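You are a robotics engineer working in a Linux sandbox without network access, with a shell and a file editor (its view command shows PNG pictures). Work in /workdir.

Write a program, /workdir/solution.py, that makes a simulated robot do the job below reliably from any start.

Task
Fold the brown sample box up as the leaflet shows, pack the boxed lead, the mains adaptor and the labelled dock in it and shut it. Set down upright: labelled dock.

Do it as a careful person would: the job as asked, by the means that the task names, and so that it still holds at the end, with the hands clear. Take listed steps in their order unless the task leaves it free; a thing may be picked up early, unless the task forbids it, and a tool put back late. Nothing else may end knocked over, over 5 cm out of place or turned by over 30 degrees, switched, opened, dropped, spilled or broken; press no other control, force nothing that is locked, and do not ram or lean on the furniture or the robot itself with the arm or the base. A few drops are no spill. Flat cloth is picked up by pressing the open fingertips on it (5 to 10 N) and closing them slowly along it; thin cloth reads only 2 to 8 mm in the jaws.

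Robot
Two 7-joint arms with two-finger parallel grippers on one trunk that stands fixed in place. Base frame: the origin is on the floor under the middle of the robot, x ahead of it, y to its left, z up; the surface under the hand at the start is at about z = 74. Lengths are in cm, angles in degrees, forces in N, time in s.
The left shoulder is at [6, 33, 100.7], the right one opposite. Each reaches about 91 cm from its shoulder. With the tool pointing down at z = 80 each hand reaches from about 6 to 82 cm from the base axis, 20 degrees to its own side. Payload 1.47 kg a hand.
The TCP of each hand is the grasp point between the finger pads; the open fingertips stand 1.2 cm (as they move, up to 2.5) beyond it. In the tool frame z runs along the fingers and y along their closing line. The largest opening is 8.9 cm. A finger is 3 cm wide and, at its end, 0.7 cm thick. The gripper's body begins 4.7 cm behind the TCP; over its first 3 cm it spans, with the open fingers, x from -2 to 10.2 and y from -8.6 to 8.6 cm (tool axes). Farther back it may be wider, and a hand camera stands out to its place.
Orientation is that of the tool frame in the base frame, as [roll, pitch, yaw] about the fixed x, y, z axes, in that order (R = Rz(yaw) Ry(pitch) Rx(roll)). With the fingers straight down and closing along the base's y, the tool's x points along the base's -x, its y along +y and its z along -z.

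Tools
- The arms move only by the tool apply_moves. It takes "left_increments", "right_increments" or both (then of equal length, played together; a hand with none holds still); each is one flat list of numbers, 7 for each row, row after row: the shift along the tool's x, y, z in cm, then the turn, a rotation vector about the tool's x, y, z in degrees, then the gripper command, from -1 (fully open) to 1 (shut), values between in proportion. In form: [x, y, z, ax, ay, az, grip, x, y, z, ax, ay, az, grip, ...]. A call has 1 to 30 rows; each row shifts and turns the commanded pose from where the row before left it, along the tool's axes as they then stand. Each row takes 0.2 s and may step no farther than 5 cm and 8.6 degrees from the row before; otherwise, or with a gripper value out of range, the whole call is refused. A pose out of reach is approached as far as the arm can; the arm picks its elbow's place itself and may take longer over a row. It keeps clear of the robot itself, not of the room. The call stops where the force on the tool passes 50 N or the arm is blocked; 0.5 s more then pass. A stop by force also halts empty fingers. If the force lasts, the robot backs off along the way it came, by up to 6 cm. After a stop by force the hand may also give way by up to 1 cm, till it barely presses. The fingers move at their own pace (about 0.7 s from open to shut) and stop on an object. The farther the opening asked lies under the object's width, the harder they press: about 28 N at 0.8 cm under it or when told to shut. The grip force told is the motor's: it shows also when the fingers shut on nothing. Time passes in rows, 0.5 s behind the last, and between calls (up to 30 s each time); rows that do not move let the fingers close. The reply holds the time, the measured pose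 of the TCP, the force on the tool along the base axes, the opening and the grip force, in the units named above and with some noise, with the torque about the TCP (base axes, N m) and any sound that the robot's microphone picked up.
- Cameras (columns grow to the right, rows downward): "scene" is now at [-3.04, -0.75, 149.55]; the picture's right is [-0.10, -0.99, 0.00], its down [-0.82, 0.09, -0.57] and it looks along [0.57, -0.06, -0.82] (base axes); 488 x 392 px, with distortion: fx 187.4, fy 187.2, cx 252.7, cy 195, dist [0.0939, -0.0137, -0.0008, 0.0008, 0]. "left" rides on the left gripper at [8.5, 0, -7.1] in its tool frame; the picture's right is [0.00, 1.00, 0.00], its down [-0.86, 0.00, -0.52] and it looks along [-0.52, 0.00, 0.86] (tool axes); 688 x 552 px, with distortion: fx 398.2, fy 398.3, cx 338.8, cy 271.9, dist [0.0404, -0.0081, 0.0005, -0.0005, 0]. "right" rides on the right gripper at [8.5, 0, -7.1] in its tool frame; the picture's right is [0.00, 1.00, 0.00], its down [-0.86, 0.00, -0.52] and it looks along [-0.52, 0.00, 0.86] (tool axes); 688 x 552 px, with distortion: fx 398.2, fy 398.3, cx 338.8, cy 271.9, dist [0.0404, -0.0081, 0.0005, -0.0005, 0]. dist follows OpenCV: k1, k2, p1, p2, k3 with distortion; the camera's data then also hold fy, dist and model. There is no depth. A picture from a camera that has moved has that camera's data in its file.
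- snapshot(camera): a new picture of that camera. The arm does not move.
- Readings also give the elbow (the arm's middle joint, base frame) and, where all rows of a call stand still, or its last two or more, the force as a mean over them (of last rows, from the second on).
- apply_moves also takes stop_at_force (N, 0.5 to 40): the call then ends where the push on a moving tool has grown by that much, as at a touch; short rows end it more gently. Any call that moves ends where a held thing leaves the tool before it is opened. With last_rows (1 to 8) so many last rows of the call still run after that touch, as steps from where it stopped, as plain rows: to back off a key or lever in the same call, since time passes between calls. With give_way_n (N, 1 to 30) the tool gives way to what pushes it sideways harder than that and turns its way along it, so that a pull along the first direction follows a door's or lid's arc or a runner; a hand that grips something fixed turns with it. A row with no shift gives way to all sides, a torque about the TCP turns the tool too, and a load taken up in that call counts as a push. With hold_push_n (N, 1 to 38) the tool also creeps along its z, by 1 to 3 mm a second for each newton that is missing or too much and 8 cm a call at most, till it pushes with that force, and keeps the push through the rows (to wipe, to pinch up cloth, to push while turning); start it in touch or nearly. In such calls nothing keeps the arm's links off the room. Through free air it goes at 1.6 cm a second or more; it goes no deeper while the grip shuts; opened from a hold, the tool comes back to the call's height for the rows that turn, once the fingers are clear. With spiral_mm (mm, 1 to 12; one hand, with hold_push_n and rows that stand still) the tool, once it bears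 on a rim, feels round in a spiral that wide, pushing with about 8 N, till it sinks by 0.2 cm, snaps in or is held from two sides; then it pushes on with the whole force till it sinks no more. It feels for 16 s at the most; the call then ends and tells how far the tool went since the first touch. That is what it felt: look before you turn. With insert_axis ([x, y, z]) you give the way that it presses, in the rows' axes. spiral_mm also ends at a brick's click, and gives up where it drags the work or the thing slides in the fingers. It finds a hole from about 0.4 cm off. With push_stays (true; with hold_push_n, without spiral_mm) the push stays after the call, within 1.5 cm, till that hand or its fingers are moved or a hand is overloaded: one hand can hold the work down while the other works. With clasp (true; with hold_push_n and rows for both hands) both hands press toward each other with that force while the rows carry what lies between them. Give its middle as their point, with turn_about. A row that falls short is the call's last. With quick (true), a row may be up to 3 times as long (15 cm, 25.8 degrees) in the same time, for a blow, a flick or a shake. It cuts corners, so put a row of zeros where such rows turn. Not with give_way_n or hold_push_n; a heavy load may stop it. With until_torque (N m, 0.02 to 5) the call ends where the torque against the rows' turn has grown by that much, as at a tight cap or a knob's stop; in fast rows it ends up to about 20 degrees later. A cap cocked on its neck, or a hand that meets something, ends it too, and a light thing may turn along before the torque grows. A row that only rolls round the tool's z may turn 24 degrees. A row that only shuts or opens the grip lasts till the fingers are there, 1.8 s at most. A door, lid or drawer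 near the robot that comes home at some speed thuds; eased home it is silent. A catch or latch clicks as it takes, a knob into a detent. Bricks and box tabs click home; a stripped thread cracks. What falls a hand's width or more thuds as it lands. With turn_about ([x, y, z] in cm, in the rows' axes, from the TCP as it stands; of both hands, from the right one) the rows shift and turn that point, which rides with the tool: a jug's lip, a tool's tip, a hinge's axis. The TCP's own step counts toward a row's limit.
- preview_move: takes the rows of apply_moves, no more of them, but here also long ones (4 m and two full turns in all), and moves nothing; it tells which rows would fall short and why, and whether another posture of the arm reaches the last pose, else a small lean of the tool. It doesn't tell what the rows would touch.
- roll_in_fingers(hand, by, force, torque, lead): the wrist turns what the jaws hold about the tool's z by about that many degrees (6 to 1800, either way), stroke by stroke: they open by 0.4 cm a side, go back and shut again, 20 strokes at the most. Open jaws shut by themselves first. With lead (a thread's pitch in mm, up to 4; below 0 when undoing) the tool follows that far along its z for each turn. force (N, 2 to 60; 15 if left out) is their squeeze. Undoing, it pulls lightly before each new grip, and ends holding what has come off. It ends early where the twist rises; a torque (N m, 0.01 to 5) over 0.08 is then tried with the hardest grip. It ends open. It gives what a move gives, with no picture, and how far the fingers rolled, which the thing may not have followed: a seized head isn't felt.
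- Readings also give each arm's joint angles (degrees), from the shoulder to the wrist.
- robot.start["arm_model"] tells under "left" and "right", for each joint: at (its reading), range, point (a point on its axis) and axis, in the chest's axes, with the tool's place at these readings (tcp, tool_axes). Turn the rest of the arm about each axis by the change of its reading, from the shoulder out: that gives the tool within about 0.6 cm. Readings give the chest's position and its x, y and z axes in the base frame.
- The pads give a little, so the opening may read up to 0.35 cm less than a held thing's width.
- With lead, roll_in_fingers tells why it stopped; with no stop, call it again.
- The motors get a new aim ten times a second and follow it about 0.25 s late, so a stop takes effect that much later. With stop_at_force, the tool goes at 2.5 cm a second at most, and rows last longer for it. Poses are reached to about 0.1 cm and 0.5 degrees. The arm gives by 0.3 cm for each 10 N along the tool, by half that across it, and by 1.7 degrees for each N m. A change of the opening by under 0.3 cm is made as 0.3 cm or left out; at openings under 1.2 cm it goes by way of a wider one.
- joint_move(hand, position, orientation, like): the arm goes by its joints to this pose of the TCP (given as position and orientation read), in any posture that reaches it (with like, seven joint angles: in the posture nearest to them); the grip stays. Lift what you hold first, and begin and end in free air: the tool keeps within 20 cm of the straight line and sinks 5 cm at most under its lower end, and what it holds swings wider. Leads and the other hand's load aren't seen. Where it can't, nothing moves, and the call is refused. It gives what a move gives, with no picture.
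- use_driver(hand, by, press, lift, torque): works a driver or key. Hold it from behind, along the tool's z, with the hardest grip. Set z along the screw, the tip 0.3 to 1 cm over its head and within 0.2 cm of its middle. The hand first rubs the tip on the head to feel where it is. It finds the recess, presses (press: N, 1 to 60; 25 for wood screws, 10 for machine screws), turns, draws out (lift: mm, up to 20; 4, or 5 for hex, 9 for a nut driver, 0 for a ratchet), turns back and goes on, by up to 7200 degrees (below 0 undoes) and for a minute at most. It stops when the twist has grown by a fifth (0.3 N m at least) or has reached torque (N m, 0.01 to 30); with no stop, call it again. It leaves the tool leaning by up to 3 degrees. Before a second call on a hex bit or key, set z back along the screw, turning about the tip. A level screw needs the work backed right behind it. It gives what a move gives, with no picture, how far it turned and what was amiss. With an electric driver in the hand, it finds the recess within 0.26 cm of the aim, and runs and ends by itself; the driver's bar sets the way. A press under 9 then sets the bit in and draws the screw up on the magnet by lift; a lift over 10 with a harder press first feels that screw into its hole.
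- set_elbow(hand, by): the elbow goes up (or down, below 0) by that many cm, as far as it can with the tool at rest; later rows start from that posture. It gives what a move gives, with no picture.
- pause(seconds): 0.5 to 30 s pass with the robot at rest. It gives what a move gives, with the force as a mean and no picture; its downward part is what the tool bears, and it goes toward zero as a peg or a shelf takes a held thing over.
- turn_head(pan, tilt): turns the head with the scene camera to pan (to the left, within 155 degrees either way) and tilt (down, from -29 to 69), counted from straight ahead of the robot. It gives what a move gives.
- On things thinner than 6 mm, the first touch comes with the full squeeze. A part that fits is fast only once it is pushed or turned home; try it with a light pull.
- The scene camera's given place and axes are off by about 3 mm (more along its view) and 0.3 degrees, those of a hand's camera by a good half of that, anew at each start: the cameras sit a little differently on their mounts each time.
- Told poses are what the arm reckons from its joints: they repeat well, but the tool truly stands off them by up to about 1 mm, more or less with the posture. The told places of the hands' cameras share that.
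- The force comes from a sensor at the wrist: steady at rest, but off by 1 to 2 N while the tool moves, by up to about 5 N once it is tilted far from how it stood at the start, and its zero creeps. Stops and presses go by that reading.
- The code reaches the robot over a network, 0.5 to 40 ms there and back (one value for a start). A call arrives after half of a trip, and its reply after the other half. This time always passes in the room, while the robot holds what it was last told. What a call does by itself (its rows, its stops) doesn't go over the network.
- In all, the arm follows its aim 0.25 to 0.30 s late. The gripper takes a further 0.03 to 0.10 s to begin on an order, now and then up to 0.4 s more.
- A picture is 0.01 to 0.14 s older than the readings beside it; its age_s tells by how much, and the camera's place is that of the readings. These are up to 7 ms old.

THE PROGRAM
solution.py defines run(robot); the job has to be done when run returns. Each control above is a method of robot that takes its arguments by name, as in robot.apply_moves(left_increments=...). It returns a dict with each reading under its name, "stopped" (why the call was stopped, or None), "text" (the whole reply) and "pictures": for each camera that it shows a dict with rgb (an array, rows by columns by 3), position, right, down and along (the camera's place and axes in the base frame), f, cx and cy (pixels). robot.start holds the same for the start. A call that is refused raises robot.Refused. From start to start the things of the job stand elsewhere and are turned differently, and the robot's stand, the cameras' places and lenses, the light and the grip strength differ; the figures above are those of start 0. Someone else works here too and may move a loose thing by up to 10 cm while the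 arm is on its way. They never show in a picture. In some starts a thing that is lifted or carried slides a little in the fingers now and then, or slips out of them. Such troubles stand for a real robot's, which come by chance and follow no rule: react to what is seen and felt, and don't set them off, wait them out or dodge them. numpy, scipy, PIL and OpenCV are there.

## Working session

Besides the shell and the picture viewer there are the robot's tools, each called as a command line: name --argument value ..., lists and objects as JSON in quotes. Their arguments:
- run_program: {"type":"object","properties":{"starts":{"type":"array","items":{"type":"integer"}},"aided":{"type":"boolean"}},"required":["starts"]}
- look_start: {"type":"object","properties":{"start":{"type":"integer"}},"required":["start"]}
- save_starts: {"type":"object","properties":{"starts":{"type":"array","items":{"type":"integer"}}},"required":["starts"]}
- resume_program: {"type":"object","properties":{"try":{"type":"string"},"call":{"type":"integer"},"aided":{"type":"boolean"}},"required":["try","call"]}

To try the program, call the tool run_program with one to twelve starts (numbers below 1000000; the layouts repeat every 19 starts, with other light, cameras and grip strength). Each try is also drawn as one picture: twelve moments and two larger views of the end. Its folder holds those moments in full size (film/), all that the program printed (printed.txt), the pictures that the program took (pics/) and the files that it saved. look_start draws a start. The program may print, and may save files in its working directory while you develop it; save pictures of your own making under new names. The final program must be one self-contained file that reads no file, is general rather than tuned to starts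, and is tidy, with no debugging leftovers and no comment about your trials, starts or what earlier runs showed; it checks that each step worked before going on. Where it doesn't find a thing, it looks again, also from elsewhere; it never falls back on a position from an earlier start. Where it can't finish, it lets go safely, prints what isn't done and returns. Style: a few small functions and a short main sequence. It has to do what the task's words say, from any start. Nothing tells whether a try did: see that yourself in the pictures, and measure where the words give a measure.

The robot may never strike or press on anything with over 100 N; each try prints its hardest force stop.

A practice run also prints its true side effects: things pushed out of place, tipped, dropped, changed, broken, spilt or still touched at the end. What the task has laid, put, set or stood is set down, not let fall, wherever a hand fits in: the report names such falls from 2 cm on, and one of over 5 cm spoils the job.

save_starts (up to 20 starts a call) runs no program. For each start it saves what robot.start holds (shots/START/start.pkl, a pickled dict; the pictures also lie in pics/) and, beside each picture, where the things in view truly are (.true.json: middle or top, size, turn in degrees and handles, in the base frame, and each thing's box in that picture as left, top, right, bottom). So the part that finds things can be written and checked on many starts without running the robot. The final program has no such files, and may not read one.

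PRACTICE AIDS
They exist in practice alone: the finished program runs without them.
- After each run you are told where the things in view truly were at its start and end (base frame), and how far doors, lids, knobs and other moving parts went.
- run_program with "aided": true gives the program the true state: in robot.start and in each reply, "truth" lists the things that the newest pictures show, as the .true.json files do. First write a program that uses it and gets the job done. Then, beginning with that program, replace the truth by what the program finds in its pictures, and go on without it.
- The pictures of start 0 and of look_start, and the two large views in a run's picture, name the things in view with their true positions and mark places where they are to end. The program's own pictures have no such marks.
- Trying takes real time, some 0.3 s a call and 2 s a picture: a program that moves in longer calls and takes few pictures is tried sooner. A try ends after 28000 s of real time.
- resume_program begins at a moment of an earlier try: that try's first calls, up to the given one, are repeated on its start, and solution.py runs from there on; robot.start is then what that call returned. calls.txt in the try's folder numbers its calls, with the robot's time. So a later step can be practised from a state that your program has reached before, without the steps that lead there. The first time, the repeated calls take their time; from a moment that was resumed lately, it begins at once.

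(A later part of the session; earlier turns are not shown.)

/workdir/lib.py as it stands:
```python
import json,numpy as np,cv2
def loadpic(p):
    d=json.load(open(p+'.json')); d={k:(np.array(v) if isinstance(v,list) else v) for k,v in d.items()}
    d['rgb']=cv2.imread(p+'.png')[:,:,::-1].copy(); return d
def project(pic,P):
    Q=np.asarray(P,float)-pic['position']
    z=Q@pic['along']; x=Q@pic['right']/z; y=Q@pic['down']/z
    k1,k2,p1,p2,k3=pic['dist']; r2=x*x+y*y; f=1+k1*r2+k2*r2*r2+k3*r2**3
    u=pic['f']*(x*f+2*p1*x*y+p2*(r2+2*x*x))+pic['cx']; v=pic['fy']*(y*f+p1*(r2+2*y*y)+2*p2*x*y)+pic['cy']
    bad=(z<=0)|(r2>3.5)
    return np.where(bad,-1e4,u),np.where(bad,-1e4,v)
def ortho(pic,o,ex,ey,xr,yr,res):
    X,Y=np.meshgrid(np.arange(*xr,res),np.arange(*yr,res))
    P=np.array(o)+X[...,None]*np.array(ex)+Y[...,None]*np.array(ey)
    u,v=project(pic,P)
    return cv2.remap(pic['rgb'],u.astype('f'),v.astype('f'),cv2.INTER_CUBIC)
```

```bash
cd /workdir && cat src/e_steps.py src/f_pack.py
```

```text
# ---------------------------------------------------------------- folding

def uncover(job):
    """If a cloth lies over one end of the blank, hold the cloth still and draw the blank out from under it."""
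    spot = cloth_spot(job.view("scene"), job.state)
    if spot is None:
        return
    end = -1 if job.axis(X)[:2] @ (spot - job.point((0, 0, 0))[:2]) > 0 else 1
    room = min(solid[..., 1].min() for solid in box_solids(job.state)) - job.tray_end - 1
    job.press(job.hand(-end), (np.array([*spot, TABLE + 4.5]), rot(Y, -20) @ down(X), 0.0), 8)
    job.press(job.hand(end), job.finger(10 if end > 0 else -22, 0.8, 25 * end), 12)
    job.drag([job.hand(end)], min(room, 17) * end * job.axis(X), 0, hold_push_n=12)
    job.survey()


def find_box(job):
    """Find the blank, lay it along the table's edge and learn from it how the cameras sit."""
    def action(_):
        job.slide_to("near")
        views = [job.view("scene")]
        for hand, u in zip(PARK, (2, -22) if job.state["yaw"] > 0 else (-14, 14)):
            views += [job.above(hand, u, camera) for camera in (X, job.far * Y, -X)]
            job.park(hand)
        job.check(*views, free={(camera, i): error for camera in MOUNT_ERROR for i, error in enumerate(MOUNT_ERROR[camera])})
        return True
    job.survey()
    uncover(job)
    job.insist(action)


def bend(job, name, panel, prepare, top, wanted, along=()):
    """Prise a flat panel up and fold it, farther each time, till it rests at the wanted angle."""
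    def action(attempt):
        prepare()
        job.look(panel.hand, panel.crease[0])
        if job.state[name] < 10:
            panel.prise()
        panel.fold(top + min(2 * max(wanted + 2 - job.state[name], 0), 8) * (job.state[name] > 45))
        job.look(panel.hand, panel.crease[0])
        return job.state[name] >= wanted - 2 * attempt
    job.shapes = [{name: angle, **{other: -15 * (angle > 70) for other in along}} for angle in (0, 20, 40, 55, 70, 80, 90)]
    job.insist(action, 4)


def fold_sides(job):
    end = job.end("left")
    for s, station in ((-job.far, "near"), (job.far, "work")):
        def prepare():
            job.slide_to(station)
            job.hold("right", -5 * end, 26)
        panel = Panel(job, "left", (3 * end, 11.15 * s), s * Y, 6.35)
        bend(job, ("side", s), panel, prepare, 160, 85, [("ear", e, s) for e in (1, -1)])


def fold_ear(job, e, s, station):
    """Take an ear between the fingers from above and swing it in."""
    def fork(angle, height, opening):
        """The farther the swing, the more the fingers lean in, or the ear would lever its side wall out."""
        swing = np.clip((angle - 40) / 80, 0, 1)
        up, lean = (np.array([0, *(cs(job.state["side", s] * (1 - swing) + end * swing) * (s, 1))]) for end in (90, 97))
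        tip = (8.32 * e, 11.15 * s, HALF) + 4 * rot(up, -e * s * angle) @ (e * X) + height * up
        camera = -s * job.far * rot(lean, -e * s * angle) @ (e * X)
        return job.pose(tip, np.c_[camera, np.cross(camera, lean), -lean], opening)

    def action(_):
        job.slide_to(station, 1.5)
        job.hold("right", -28 if job.state["yaw"] > 0 else 20, 15, -6 * s)
        job.look("left", 5 * e, e * X)
        angle = min(job.state["ear", e, s], 60)
        job.travel("left", fork(angle, 9, 5.5))
        if job.move("left", fork(angle, 3.5, 5.5), step=0.5, stop_at_force=8):
            raise Trouble("the fingers missed the ear")
        job.move("left", fork(angle, 3.5, 0.6), settle=4)
        job.move("left", *[fork(a, 3.5, 0.6) for a in np.linspace(angle, 145, 22)], settle=2)
        job.call("pause", seconds=6)
        job.move("left", *[fork(a, 3.5, 0.6) for a in np.linspace(145, 83, 9)], fork(83, 3.5, 2), fork(83, 11, 2), step=2)
        job.state["ear", e, s] = 83
        job.look("left", 5 * e, e * X)
        return job.state["ear", e, s] > 60
    job.shapes = [{("ear", e, s): angle} for angle in (83, *range(-50, 40, 8))]
    job.insist(action)


def fold_ears(job):
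    for s, station in ((job.far, "work"), (-job.far, "near")):
        for e in (job.end("left"), job.end("right")):
            fold_ear(job, e, s, station)


def roll_inner_wall(job, hand):
    """With one finger outside the front wall, roll the inner wall down with the other and press its tabs home."""
    def outside(angle):
        return job.finger(*((8.65, HALF) + 5.1 * cs(angle) + HALF * cs(angle - 90)), 48, 8.8, 4.4)

    def rolled(angle):
        (u, z), lean = (7.9, 6.5) + 4 * cs(angle) + HALF * cs(angle - 90), (260 - angle) / 4
        opening = (8.9 - u) / cs(lean)[0]
        return job.finger(8.9, z - opening * cs(lean)[1], lean, opening, opening / 2)

    def slanted(z, opening):
        return job.pose((8.3, 2 * job.far, z), rot(X, 30 * job.far) @ down(job.far * Y), opening)

    start = min(job.state["front"], 60) - 12
    job.travel(hand, backed(outside(start), 9))
    job.move(hand, outside(start), step=1.5)
    job.move(hand, *map(outside, np.linspace(start, 88, 12)), *[job.finger(8.95, 5.1, lean, 5.8, 2.9) for lean in (48, 48, 48, 48, 30)], step=0.5, turn=3, settle=1)
    jammed = job.move(hand, *map(rolled, range(180, 261, 5)), step=0.2, turn=2, settle=1, stop_at_force=18)
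    if jammed or job.reading[hand + "_opening"] > 3:
        raise Trouble("the inner wall catches on the ears")
    job.move(hand, moved(slanted(2.6, 1.9), job.axis(-0.4 * X)), step=0.5, turn=4, settle=1)
    job.move(hand, slanted(2.4, 1.0), settle=3)
    zero, z, push = job.force(hand), 1.9, 0
    while z > -1.5 and push < 38 and "click" not in job.heard:
        z -= 0.3 if push < 30 else 0.2
        job.move(hand, slanted(z, 1.0 if push < 18 else 0.3), step=0.15, settle=2)
        push = np.linalg.norm(job.force(hand) - zero)
    job.move(hand, slanted(2.2, 0.3), settle=1)
    job.move(hand, slanted(2.2, 3.5), settle=3)


def seat_wall_top(job):
    job.pin(job.hand(1), job.finger(7.9, 7.3), 38)
    job.rise(job.hand(1))


def fold_front(job):
    hand = job.hand(1)
    panel = Panel(job, hand, (8.65, 0), X, 12.95)

    def prepare():
        job.slide_to("work", 3)
        job.hold(job.hand(-1), -4, 24)
        job.look(hand, 14)

    def raise_wall(_):
        prepare()
        if job.state["front"] < 5:
            panel.prise()
        panel.sweep(80)
        circle = [job.finger(*((8.6, 6.6) + 5 * cs(angle))) for angle in range(90, 227, 8)]
        job.move(hand, *circle, step=0.4, settle=10, stop_at_force=20)
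        reached = np.argmin([np.linalg.norm(pose[0] - job.aim[hand][0]) for pose in circle])
        job.move(hand, *circle[reached::-2], job.finger(14, 13), step=1.5)
        job.look(hand, 14)
        return job.state["front"] > 35 and job.state["top"] + job.state["inner"] > 55

    def roll(attempt):
        if attempt:
            prepare()
        if job.state["inner"] < 85:
            roll_inner_wall(job, hand)
            job.look(hand, 8)
        return job.state["front"] > 80

    stages = ((0, 0, 0), (10, 5, 0), (45, 8, 4), (52, 31, 55), (52, 37, 70), (90, 80, 100))
    job.shapes = [dict(zip(("front", "top", "inner"), angles)) for angles in stages]
    job.insist(raise_wall)
    job.insist(roll, 4)
    seat_wall_top(job)
    job.state.update(front=90, top=90, inner=90)


def fold_back(job):
    """Tip the box back by its front wall, so that the table bends the back wall up."""
    def action(_):
        job.take_front_wall()
        tipped = [job.tipped(job.aim["left"], angle) for angle in range(0, 81, 5)]
        job.move("left", *tipped, step=1.5)
        job.call("pause", seconds=4)
        job.move("left", *tipped[::-1], step=1.5, settle=1)
        job.grip("left", 3)
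        job.survey()
        return job.state["back"] > 6
    job.shapes = []
    job.postures = [{"base": tipped * angle, "back": angle} for tipped in (0, 1) for angle in (0.1, 6, 12, 18, 25, 33)]
    job.insist(action)


def bend_lid(job):
    """Bend the flap and the wings while the front hand pins the lid."""
    def pin(station, u, lean):
        job.carry_to(station)
        job.pin(job.hand(1), job.finger(u, 0.8, lean), 25)

    hand = job.hand(-1)
    bend(job, "flap", Panel(job, hand, (-31.26, 0), -X, 5.44), lambda: pin("lid", -23, 40), 102, 52)
    for s, station in ((-job.far, "lid"), (job.far, "pack")):
        bend(job, ("wing", s), Panel(job, hand, (-25.2, 10.7 * s), s * Y, 5.6), lambda: pin(station, -17.5, 25), 158, 87)


# ---------------------------------------------------------------- packing

def sight(job, item, pose):
    """Look for an item from a pose of the right hand; if it shows, note where it lies."""
    job.travel("right", within_reach("right", pose))
    found, match = fit_item(job.view("right"), {**job.state, **item})
    item.update({key: found[key] for key in ("x", "y", "yaw") if match > 0.55})
    return match > 0.55


def grasp_pose(item, height):
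    camera, opening = np.r_[cs((item["yaw"] + 65) % 180 - 65), 0], item["width"] + 2.1
    return np.array([item["x"], item["y"], TABLE + height + reach(item["width"])]), down(camera), opening


def locate(job, item):
    """Search the tray, the box and the table between them, and end over the item with the jaws square to it."""
    box = job.point((0, 0, 0))[:2]
    for x, y in (job.tray, box - (0, 4), (job.tray + box) / 2, job.tray + (10, 6), job.tray + (-6, 6)):
        job.park("right")
        if sight(job, item, (np.array([x, y, TABLE + 28]), rot(Y, -20) @ down(X), OPEN)):
            for _ in range(3):
                place = np.array([item["x"], item["y"]])
                if not sight(job, item, grasp_pose(item, 17)):
                    break
                if np.linalg.norm(place - (item["x"], item["y"])) < 1.5:
                    return
    raise Trouble("it is not to be seen")


def pick(job, item):
    job.move("right", grasp_pose(item, 8))
    if job.move("right", grasp_pose(item, 0.65), step=0.5, stop_at_force=5) and job.aim["right"][0][2] > grasp_pose(item, 1.2)[0][2]:
        raise Trouble("the fingers came down on something")
    job.grip("right", item["width"] - item["squeeze"])
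    if not job.holds("right"):
        job.grip("right", 1.5)
    if not job.holds("right"):
        raise Trouble("the fingers missed it")


def set_down(job, goal):
    """Lower what the right hand holds till it stands, and let go."""
    if not job.move("right", moved(goal, 1.2 * Z), step=0.5, stop_at_force=4, carrying=True):
        job.move("right", moved(goal, -0.6 * Z), step=0.12, stop_at_force=3, carrying=True)
    job.grip("right", job.reading["right_opening"] + 1.4)


def carry(job, goal):
    """Take what the right hand holds over the card to its place; after trouble, take it back."""
    start = job.aim["right"]
    corners = np.vstack([solid.reshape(-1, 3) for solid in box_solids(job.state)])
    lift = (corners[corners[:, 1] < job.state["y"] + 12, 2].max() - TABLE + 1.5) * Z
    try:
        job.move("right", moved(start, lift), moved(goal, lift), step=2, turn=6, settle=1, carrying=True)
        job.confirm()
    except Trouble:
        if job.holds("right"):
            job.move("right", moved(start, lift), step=2, turn=6, carrying=True)
            set_down(job, start)
        raise
    set_down(job, goal)


def pack_item(job, item):
    def action(_):
        job.carry_to("pack", flat=True)
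        locate(job, item)
        pick(job, item)
        u, beyond = item["place"]
        goal = job.pose((u, job.far * beyond, 0.6), down(job.end("left") * X), job.aim["right"][2])
        carry(job, goal)
        return sight(job, item, moved(job.aim["right"], 17 * Z)) and np.linalg.norm(goal[0][:2] - (item["x"], item["y"])) < 2
    job.insist(action, 5)


def pack(job):
    job.shapes = []
    job.survey()
    for item in ITEMS.values():
        pack_item(job, {**item, "x": job.tray[0], "y": job.tray[1], "yaw": 0.0})


# ---------------------------------------------------------------- shutting

def raise_lid(job):
    """Swing the lid up by its near wing, so that it comes to rest high enough for a finger to get under it."""
    hand, s = job.hand(-1), -job.far
    job.park(job.hand(1))
    job.look(hand, -22)
    flat = job.pose((-22.4, s * (10.7 + 3.4 * cs(job.state["wing", s])[0]), 3.6), rot(Y, -50) @ down(X))
    at = lambda angle, opening: opened(job.tipped(flat, -angle), opening)
    rest = job.state["back"]
    job.travel(hand, backed(at(rest, 4), 8))
    if job.move(hand, at(rest, 4), step=0.5, stop_at_force=8):
        raise Trouble("the fingers missed the wing")
    job.grip(hand, 0)
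    job.move(hand, *[at(angle, 0) for angle in np.linspace(rest, 78, 16)], step=1.5)
    job.call("pause", seconds=3)
    job.move(hand, *[at(angle, 0) for angle in np.linspace(78, 32, 11)], step=1.5)
    job.grip(hand, 3)
    job.move(hand, backed(job.aim[hand], 14))


def close_lid(job):
    """The back hand turns the lid over; the front hand keeps the box from sliding and tucks the flap in."""
    front, back = job.hand(1), job.hand(-1)

    def ahead(u, z):
        return job.pose((u, 0, z), rot(Y, 30) @ down(X), 7, (-1.6, 0, 0))

    def behind(wall, lid, along, lean=55):
        point = (-8.65, HALF) + 6.3 * cs(180 - wall) + along * cs(180 - wall - lid) + HALF * cs(270 - wall - lid)
        return job.finger(*point, -lean, forward=0.6)

    def on_flap(lid, flap, along):
        return ahead(*((-8.65, 6.45) + 16.31 * cs(90 - lid) + along * cs(90 - lid - flap) + HALF * cs(180 - lid - flap)))

    job.travel(front, ahead(13, 5.3))
    job.move(front, ahead(8.9, 5.3), step=1)
    job.travel(back, job.finger(-35, 9, -47, forward=0.6))
    job.move(back, job.finger(-34, 2.7, -47, forward=0.6), job.finger(-29, 2.7, -47, forward=0.6), step=1.5)
    job.move(back, *[behind(wall, 0, 14, 47) for wall in np.linspace(15, 55, 6)],
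             *[behind(wall, 0, along) for wall, along in np.linspace((55, 14), (90, 6), 7)], step=1.2, settle=1)
    job.move(back, *[behind(91, lid, 6 + max(lid - 36, 0) / 10) for lid in range(5, 56, 5)], step=0.4, settle=1)
    job.move(front, ahead(12.5, 5.5), ahead(12.5, 15.5), on_flap(60, 35, 4.3), step=2, settle=1)
    tuck = ((60, 58, 4.3), (61, 70, 4.1), (62, 82, 3.9), (63, 94, 3.7), (65, 105, 3.5), (70, 105, 3.3), (75, 105, 3.1))
    job.play([{front: on_flap(*stage), back: behind(91, stage[0] - 3, 2 + stage[0] / 10)} for stage in tuck], step=0.25, settle=2)
    job.move(front, ahead(12, 9), ahead(12, 5.3), ahead(9, 5.3), step=1.5)
    if job.move(back, *[behind(91, lid, 9.5 + (lid - 72) / 4.5, 55 - (lid - 72) / 1.2) for lid in (78, 83, 87, 89)], step=0.3, stop_at_force=14):
        raise Trouble("the lid catches on something")
    job.move(back, job.aim[back], settle=15, hold_push_n=12, insert_axis=(-job.aim[back][1][2]).tolist())
    job.rise(back)
    job.move(front, ahead(14, 6))
    job.park(back)


def shut(job):
    def action(_):
        if job.state["back"] < 18:
            raise_lid(job)
        job.park(job.hand(-1))
        job.look(job.hand(1), 5)
        if job.state["back"] < 12:
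            return False
        close_lid(job)
        job.look(job.hand(1), 5)
        return job.state["lid"] > 84
    job.postures = [{"base": 0, "back": back, "lid": lid, "flap": 87 if lid > 80 else 60} for back, lid in
                    ((90, 91), (90, 75), (88, 58), (75, 45), (60, 30), (45, 20), (33, 0), (25, 0), (18, 0), (12, 0), (5, 0))]
    job.insist(action, 4)
    seat_wall_top(job)
    job.survey()
    if job.state["lid"] < 80:
        raise Trouble("the lid has sprung open")


STEPS = {"finding the blank": find_box, "folding the sides": fold_sides, "folding the ears": fold_ears,
         "folding the front wall": fold_front, "folding the back wall": fold_back,
         "bending the flap and the wings": bend_lid, "packing": pack, "shutting the lid": shut}


def run(robot):
    job, left_to_do = Job(robot), list(STEPS)
    try:
        for name, step in STEPS.items():
            step(job)
            left_to_do.remove(name)
        print("The box is folded, packed and shut.")
    except Trouble as trouble:
        print(f"Not done: {', '.join(left_to_do)} ({trouble}).")
        with contextlib.suppress(Trouble):
            job.park("left", "right")
```

```bash
cd /workdir && cat dev.py mk.py lg.sh sub.py && ls runs | tail -30
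```

```text
# ================================================================ development wrapper (not in the final file)
import os, pickle, sys, time, traceback
np.set_printoptions(precision=1, suppress=True, linewidth=200)
LOG = open("log.txt", "w", buffering=1)
TRUE = {"side": "%s side", "wing": "%s lid wing", "front": "front wall", "top": "wall top", "inner": "inner wall",
        "back": "back wall", "lid": "lid", "flap": "lid flap"}
def true_name(k):
    lr = lambda s: "right" if s > 0 else "left"
    if isinstance(k, str): return TRUE.get(k)
    if k[0] == "ear": return f"{lr(k[2])} {'front' if k[1] > 0 else 'back'} ear"
    return TRUE[k[0]] % lr(k[1])
def short(k): return k[:2] if isinstance(k, str) else k[0][0] + "".join("+" if x > 0 else "-" for x in k[1:])
def log(*a): print(*a, file=LOG)
def where():
    f, n = sys._getframe(), []
    while f: n.append(f.f_code.co_name); f = f.f_back
    skip = ("play", "move", "insist", "action", "run", "<module>", "<lambda>", "call", "where", "control", "dev_insist", "_run", "dev_fits", "<listcomp>", "dev_main")
    n = n[:n.index("run")] if "run" in n else n
    return "<".join([x for x in n if x not in skip][:3])
class Proxy:
    def __init__(s, robot, n):
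        s.robot, s.start, s.Refused, s.n, s.T, s.t = robot, robot.start, robot.Refused, n, {}, 0
        s.note(robot.start)
    def note(s, r):
        t = r.get("truth", []); t = t if isinstance(t, list) else t["things"]
        for x in t: s.T[x["name"].replace("brown sample box ", "")] = x
        s.t = r.get("t", s.t)
    def changes(s):
        out, seen = [], s.__dict__.setdefault("seen", {})
        for k in PANELS:
            t = s.T.get(true_name(k), {}).get("now")
            if t is not None and abs(t - seen.get(k, 0)) >= 1: seen[k] = t; out.append(f"{short(k)}={t:.0f}")
        for k, t in s.T.items():
            if "now" not in t and "centre" in t:
                p = np.array([*t["centre"], t.get("yaw", 0), t.get("tilt", 0)])
                if k not in seen: seen[k] = p
                if max(abs(p - seen[k]) / (0.4, 0.4, 0.4, 3, 3)) > 1: seen[k] = p; out.append(f"{k.split()[-1]}{p}")
        return "{" + " ".join(out) + "}" if out else ""
    def __getattr__(s, name):
        def control(**k):
            try: r = getattr(s.robot, name)(**k)
            except s.Refused as e:
                log("REFUSED", name, where(), e); raise
            s.n += 1; s.note(r)
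            w = where(); hands = [h for h in PARK if h + "_increments" in k or k.get("hand") == h]
            txt = " ".join(f"{h[0]}{np.array(r[h + '_position'])} F{np.array(r.get(h + '_mean force', r[h + '_force']))} w{r[h + '_opening']:.1f}/{r[h + '_finger_force']:.0f}"
                           + (f" q{np.round(r[h + '_joint angles']).astype(int)} e{np.array(r[h + '_elbow'])}" if name != "apply_moves" or w.startswith("travel") else "") for h in hands)
            odd = [l for l in r.get("text", "").split("\n") if l and not l.startswith(("t:", "left_", "right_", "chest", "head", "stopped", "STOPPED", "stops so far", "truth", "taken")) and "joints allow" not in l]
            log(f"{s.n} {s.t:.0f}s {name[:5]} {k.get('camera', '')} {where()} {txt}", s.changes(), "STOP " + r["stopped"] if r.get("stopped") else "", "!! " + " | ".join(odd)[:300] if odd else "")
            return r
        return control
def compare(job, state):
    T = job.robot.T; b = T.get("brown sample box")
    out = f"({state['x']:.1f},{state['y']:.1f},{state['yaw']:.1f})"
    if b: out += f" err({state['x'] - b['centre'][0]:.1f},{state['y'] - b['centre'][1]:.1f},{wrap(state['yaw'] - b['yaw'] + 90):.1f}) tilt {state['base']:.0f}/{b['tilt']}"
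    for k in PANELS:
        if k == "base": continue
        t = T.get(true_name(k), {}).get("now")
        if abs(state[k]) > 0.5 or t and abs(t) > 1.5: out += f" {short(k)}={state[k]:.0f}" + (f"/{t:.0f}" if t is not None else "")
    return out
_fit_box, _refine, _insist, _fit_item, _run = fit_box, refine, Job.insist, fit_item, run
JOB, FITTED = [], []
def refine(*a):
    FITTED.append(_refine(*a)); return FITTED[-1]
def fit_box(views, state, doubts, free=()):
    before, t0 = dict(state), time.time()
    good = _fit_box(views, state, doubts, free)
    job = JOB[0]
    pickle.dump(dict(before=before, after=state, doubts=doubts, free=free, views=[v.n for v in views], truth=job.robot.T), open(f"fit_{job.robot.n:03d}.pkl", "wb"))
    log("   FIT" if good else "   BADFIT", f"{FITTED[-1]:.0f}cm {time.time() - t0:.1f}s", compare(job, state))
    if free: log("   mounts", np.round(100 * np.array([state[k] for k in dict(free)])).astype(int))
    return good
def fit_item(view, state):
    state, score = _fit_item(view, state)
    name = [k for k in ITEMS if ITEMS[k]["colour"] == state["colour"]][0]; t = JOB[0].robot.T.get(name)
    log("   ITEM", name, f"score {score:.2f} ({state['x']:.1f},{state['y']:.1f},{state['yaw']:.0f})", t and (t["centre"], t["yaw"], t["tilt"]))
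    return state, score
_view = Job.view
def dev_view(job, camera):
    v = _view(job, camera); v.n = (job.robot.n, camera); return v
Job.view = dev_view
def checkpoint(job, tag):
    data = {k: v for k, v in vars(job).items() if k not in ("robot", "reading")}
    pickle.dump(data, open(f"cp_{job.robot.n:03d}.pkl", "wb")); log(f"== CP {job.robot.n} {tag}")
def dev_insist(job, action, *a):
    checkpoint(job, where()); return _insist(job, action, *a)
Job.insist = dev_insist
_print = print
def print(*a, **k):
    _print(*a, **k)
    if "file" not in k: _print("## ", *a, file=LOG)
    if a and a[0] == "Not yet:":
        FAILS.append(1)
        if len(FAILS) >= MAXFAIL: raise RuntimeError("too many")
FAILS, MAXFAIL = [], 7
def run(robot):
    log(os.getcwd(), sys.argv, [k for k in robot.start if "left" not in k and "right" not in k])
    job = Job(Proxy(robot, RESUME_CALL)); JOB.append(job)
    if RESUME: vars(job).update(pickle.loads(RESUME))
    try:
        for step in PLAN():
            checkpoint(job, "STEP " + step.__name__); step(job)
        print("DONE")
    except Trouble as trouble:
        print("TROUBLE", trouble); log(traceback.format_exc()[-900:])
    except Exception:
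        print(traceback.format_exc()[-300:]); log(traceback.format_exc()[-1500:])
    checkpoint(job, "END")
    for c in ("scene",): job.view(c)
    print(f"t={job.robot.t:.0f} calls={job.robot.n}", compare(job, job.state))
"""mk.py final | mk.py PLAN_EXPR [run_dir call]  -> solution.py"""
import sys,glob
src=''.join(open(f).read() for f in sorted(glob.glob('src/*.py')))
if sys.argv[1]!='final':
    call,data=0,None
    if len(sys.argv)>2:
        call=int(sys.argv[3]); data=open(glob.glob(f'runs/{sys.argv[2]}*/cp_{call:03d}.pkl')[0],'rb').read()
    plan=sys.argv[1]
    if ':' in plan and 'lambda' not in plan: plan=f'list(STEPS.values())[{plan}]'
    extra=open('extra.py').read() if glob.glob('extra.py') else ''
    src+=open('dev.py').read()+extra+f'\nRESUME_CALL, RESUME = {call}, {data!r}\nPLAN = lambda: {plan}\n'
compile(src,'solution.py','exec'); open('solution.py','w').write(src)
#!/bin/bash
# lg.sh run from to
awk -v a=$2 -v b=$3 '{n=$1+0; if ($1 ~ /^[0-9]+$/) cur=n; if (cur>=a && cur<=b) print}' runs/$1*/log.txt | sed -e 's/  */ /g; s/\[ /[/g; s/ \]/]/g; s/apply //' | cut -c1-${4:-230}
def sub(p,*pairs):
    s=open(p).read()
    for a,b in pairs:
        assert s.count(a)==1,(p,a,s.count(a)); s=s.replace(a,b)
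    open(p,'w').write(s)
036_start5
037_start5
038_start5
039_start5
040_start5
041_start5
041_start6
042_start10
042_start11
042_start5
042_start8
043_start0
043_start10
043_start11
043_start5
043_start6
044_start0
045_start9
047_start1
047_start10
047_start11
047_start12
047_start2
047_start3
047_start4
047_start5
047_start6
047_start7
047_start8
047_start9
```

```bash
cd /workdir && cat it6.py k4.py dry.py && nproc && free -g
```

```text
import sys,glob,json,pickle,re
exec(''.join(open(f).read() for f in sorted(glob.glob('src/*.py'))))
from lib import loadpic
def pics(run):
    calls=[int(l.split()[0]) for l in open(f'runs/{run}/log.txt') if re.match(r'\d+ \d+s snaps',l)]
    fs=[f[:-4] for f in sorted(glob.glob(f'runs/{run}/pics/*.png'),key=lambda f:int(f.split('/')[-1].split('_')[0])) if '/000_' not in f]
    assert len(fs)==len(calls),(len(fs),len(calls))
    return dict(zip(calls,fs))
if __name__=='__main__':
    top,bot=[],[]
    for run,c in (('047_start2',486),('047_start10',504),('047_start11',523),('047_start12',494)):
        p=loadpic(pics(run)[c]); v=View('right',p); top.append(cv2.resize(p['rgb'],(380,305)))
        im=np.uint8(v.rgb)
        for m in loose_patches(v): cv2.drawContours(im,cv2.findContours(np.uint8(m),cv2.RETR_LIST,1)[0],-1,(255,0,0),1)
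        im[v.mask['black']>0]=(0,90,0)
        cx,cy=((v.eye[:2]+8*v.axes[2,:2]/np.linalg.norm(v.axes[2,:2])-MAP_CORNER)/MAP_STEP).astype(int); bot.append(im[cy-150:cy+150,cx-190:cx+190])
    cv2.imwrite('v.png',np.vstack([np.hstack(top),np.hstack(bot)])[:,:,::-1])
import sys,glob,json,pickle
exec(''.join(open(f).read() for f in sorted(glob.glob('src/*.py'))))
Rot=Rotation
def unit(v): v=np.array(v,float); return v/np.linalg.norm(v)
exec(open('kin.py').read())
np.set_printoptions(precision=1,suppress=True,linewidth=200)
S=pickle.load(open('shots/8/start.pkl','rb')); K=Kin(S,'right')
def track(q,pose,n=20):
    p,R,_,_=K.fk(q); out=[]
    for s in np.linspace(0,1,n+1)[1:]:
        b=between((p,R,0),pose,s); q,e=K.ik(b[0],b[1],q,pull=0,n=4); out.append(q)
    return q,e,out
def elbow(q): return K.fk(q)[2][3]
if __name__=='__main__':
    print(np.degrees(K.lim).T)
    q=np.radians([4,0,-1,108,0,72,3.])
    for pose in ((np.array([29.7,-37,102.1]),rot(Y,-20)@down(X),0),(np.array([29.2,-41.6,102]),down(np.r_[cs(75),0]),0)):
        q,e,_=track(q,pose); print(np.degrees(q),elbow(q),e)
    q=np.radians([3,1,0,107,0,72,3.])
    for pose in ((np.array([44.1,-28.6,102]),rot(Y,-20)@down(X),0),(np.array([40.1,-35.1,102]),down(np.r_[cs(48),0]),0)):
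        q,e,_=track(q,pose); print(np.degrees(q),elbow(q),e)
    for j1 in (-20,-35,-50,-65):
        q,e=K.ik(np.array([42,-26,102.]),down(Y),np.radians([j1,-35,-j1+10,140,25,60,-90]),pull=0); print(j1,np.degrees(q),elbow(q),e)
"""kinematic dry run of the real program on all layouts: reach + code errors"""
import sys,glob,json,pickle
exec(''.join(open(f).read() for f in sorted(glob.glob('src/*.py'))))
Rot=Rotation
def unit(v): v=np.array(v,float); return v/np.linalg.norm(v)
exec(open('kin.py').read())
np.set_printoptions(precision=1,suppress=True,linewidth=200)
EDGE=dict(zip(range(19),[30,25,25,30,20,20,19,30,20,19,40,40,24,20,30,30,29,25,20]))
YT=dict(zip(range(19),[-18,-17,-22,-27,-19,-16,-12,-13,-22,-8,-16,-17,-16,-15,-11,-13,-14,-24,-15]))
class Fake:
    class Refused(Exception): pass
    def __init__(s,i):
        s.start=pickle.load(open(f'shots/{i}/start.pkl','rb')); s.K={h:Kin(s.start,h) for h in PARK}; s.t=0; s.bad={}; s.calls=0; s.pics=0
        s.q={h:np.radians(s.start[h+'_joint angles']) for h in PARK}; s.w={h:OPEN for h in PARK}
        s.P={h:(np.array(s.start[h+'_position']),Rot.from_euler('xyz',s.start[h+'_orientation'],degrees=True).as_matrix()) for h in PARK}
    def reply(s,dt=0):
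        s.t+=dt; s.calls+=1; r={'stopped':None,'text':''}
        for h in PARK: r.update({h+'_position':s.P[h][0],h+'_orientation':Rot.from_matrix(s.P[h][1]).as_euler('xyz',degrees=True),h+'_force':[0,0,0],h+'_opening':max(s.w[h],0.9 if s.w[h]>0.2 else 0),h+'_finger_force':20})
        return r
    def note(s,h,e):
        if e>0.3:
            f=sys._getframe(); n=[]
            while f: n.append(f"{f.f_code.co_name}"); f=f.f_back
            k=h[0]+':'+'<'.join(x for x in n[3:] if x not in('play','move','insist','action','run','<module>','<lambda>'))
            if e>s.bad.get(k,(0,))[0]: s.bad[k]=(round(e,1),s.P[h][0].round(0),np.degrees(s.q[h]).round(0))
    def apply_moves(s,**k):
        for h in PARK:
            if h+'_increments' not in k: continue
            rows=np.reshape(k[h+'_increments'],(-1,7)); assert len(rows)<=30
            for j,r in enumerate(rows):
                assert np.linalg.norm(r[:3])<=5 and np.linalg.norm(r[3:6])<=8.6,r
                p,R=s.P[h]; s.P[h]=(p+R@r[:3],R@Rot.from_rotvec(r[3:6],degrees=True).as_matrix()); s.w[h]=(1-r[6])*OPEN/2
                if j%4==3 or j==len(rows)-1:
                    s.q[h],e=s.K[h].ik(*s.P[h],s.q[h],pull=0.05,n=12); s.note(h,e)
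        return s.reply(0.2*len(rows)+0.5)
    def joint_move(s,hand,position,orientation,like):
        s.P[hand]=(np.array(position,float),Rot.from_euler('xyz',orientation,degrees=True).as_matrix()); s.q[hand],e=s.K[hand].ik(*s.P[hand],np.radians(like))
        if VERB: print(hand,np.degrees(s.q[hand]),e)
        return s.reply(3)
    def pause(s,seconds): return s.reply(seconds)
    def turn_head(s,**k): return s.reply(0.5)
VERB=0; PINCH,DWELL=0.7,0
def view(s,c): s.robot.pics+=1
Job.view=view
def fits(s,*v,free=()): return True
Job.fits=fits
def survey(s):
    s.park('left','right'); s.robot.pics+=1
    if s.edge is None:
        B=T['brown sample box']; s.state.update(x=B['centre'][0],y=B['centre'][1],yaw=wrap(B['yaw']-90)); s.edge,s.tray,s.tray_end=EDGE[I],np.array(T['mains adaptor']['centre'][:2]),YT[I]
Job.survey=survey
def after(obj,name,fn):
    f=getattr(obj,name) if obj else globals()[name]
    def g(*a,**k): r=f(*a,**k); fn(*a); return r
    g.__code__=g.__code__.replace(co_name='<lambda>')
    setattr(obj,name,g) if obj else globals().__setitem__(name,g)
after(Panel,'fold',lambda p,top:p.job.state.update({k:(58 if k=='flap' else 90) for k in list(p.job.shapes[0])[:1]}))
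def bumped(j,h,*p):
    if j.shapes and len(j.shapes[0])==1 and list(j.shapes[0])[0][0]=='ear' and abs(p[-1][2]-2)<.01: j.state.update(j.shapes[0])
after(Panel,'sweep',lambda p,top:top==80 and p.job.state.update(front=52,top=31,inner=55))
after(None,'roll_inner_wall',lambda j,h:j.state.update(front=90,top=80,inner=100))
after(Job,'take_front_wall',lambda j:j.state.update(back=10))
after(None,'raise_lid',lambda j:j.state.update(back=28))
after(None,'close_lid',lambda j:j.state.update(back=90,lid=91))
def fit_item(v,it):
    k=[k for k in ITEMS if ITEMS[k]['colour']==it['colour']][0]; p=R_.P['right'][0]; t=T[k]
    if p[1]>YT[I]+5: it.update(x=p[0],y=p[1])
    else: it.update(x=t['centre'][0],y=t['centre'][1],yaw=t['yaw']+90*(k=='labelled dock'))
    return it,1
Job.confirm=lambda s:None
cloth_spot=lambda v,s:np.array([72.6,62.9]) if I in (6,9) else None
for I in map(int,sys.argv[1:]):
    T={t['name']:t for f in('scene','right') for t in json.load(open(f'shots/{I}/pics/000_{f}.true.json'))['things']}
    R_=Fake(I); out=[]; _print=print; print=lambda *a:out.append(a); run(R_); print=_print
    print(I,'t=%d calls=%d pics=%d'%(R_.t,R_.calls,R_.pics),[o for o in out if o[0]!='Packing the'])
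    for k,v in R_.bad.items(): print('    ',k,*v)
2
               total        used        free      shared  buff/cache   available
Mem:               3           0           3           0           0           3
Swap:              0           0           0
```

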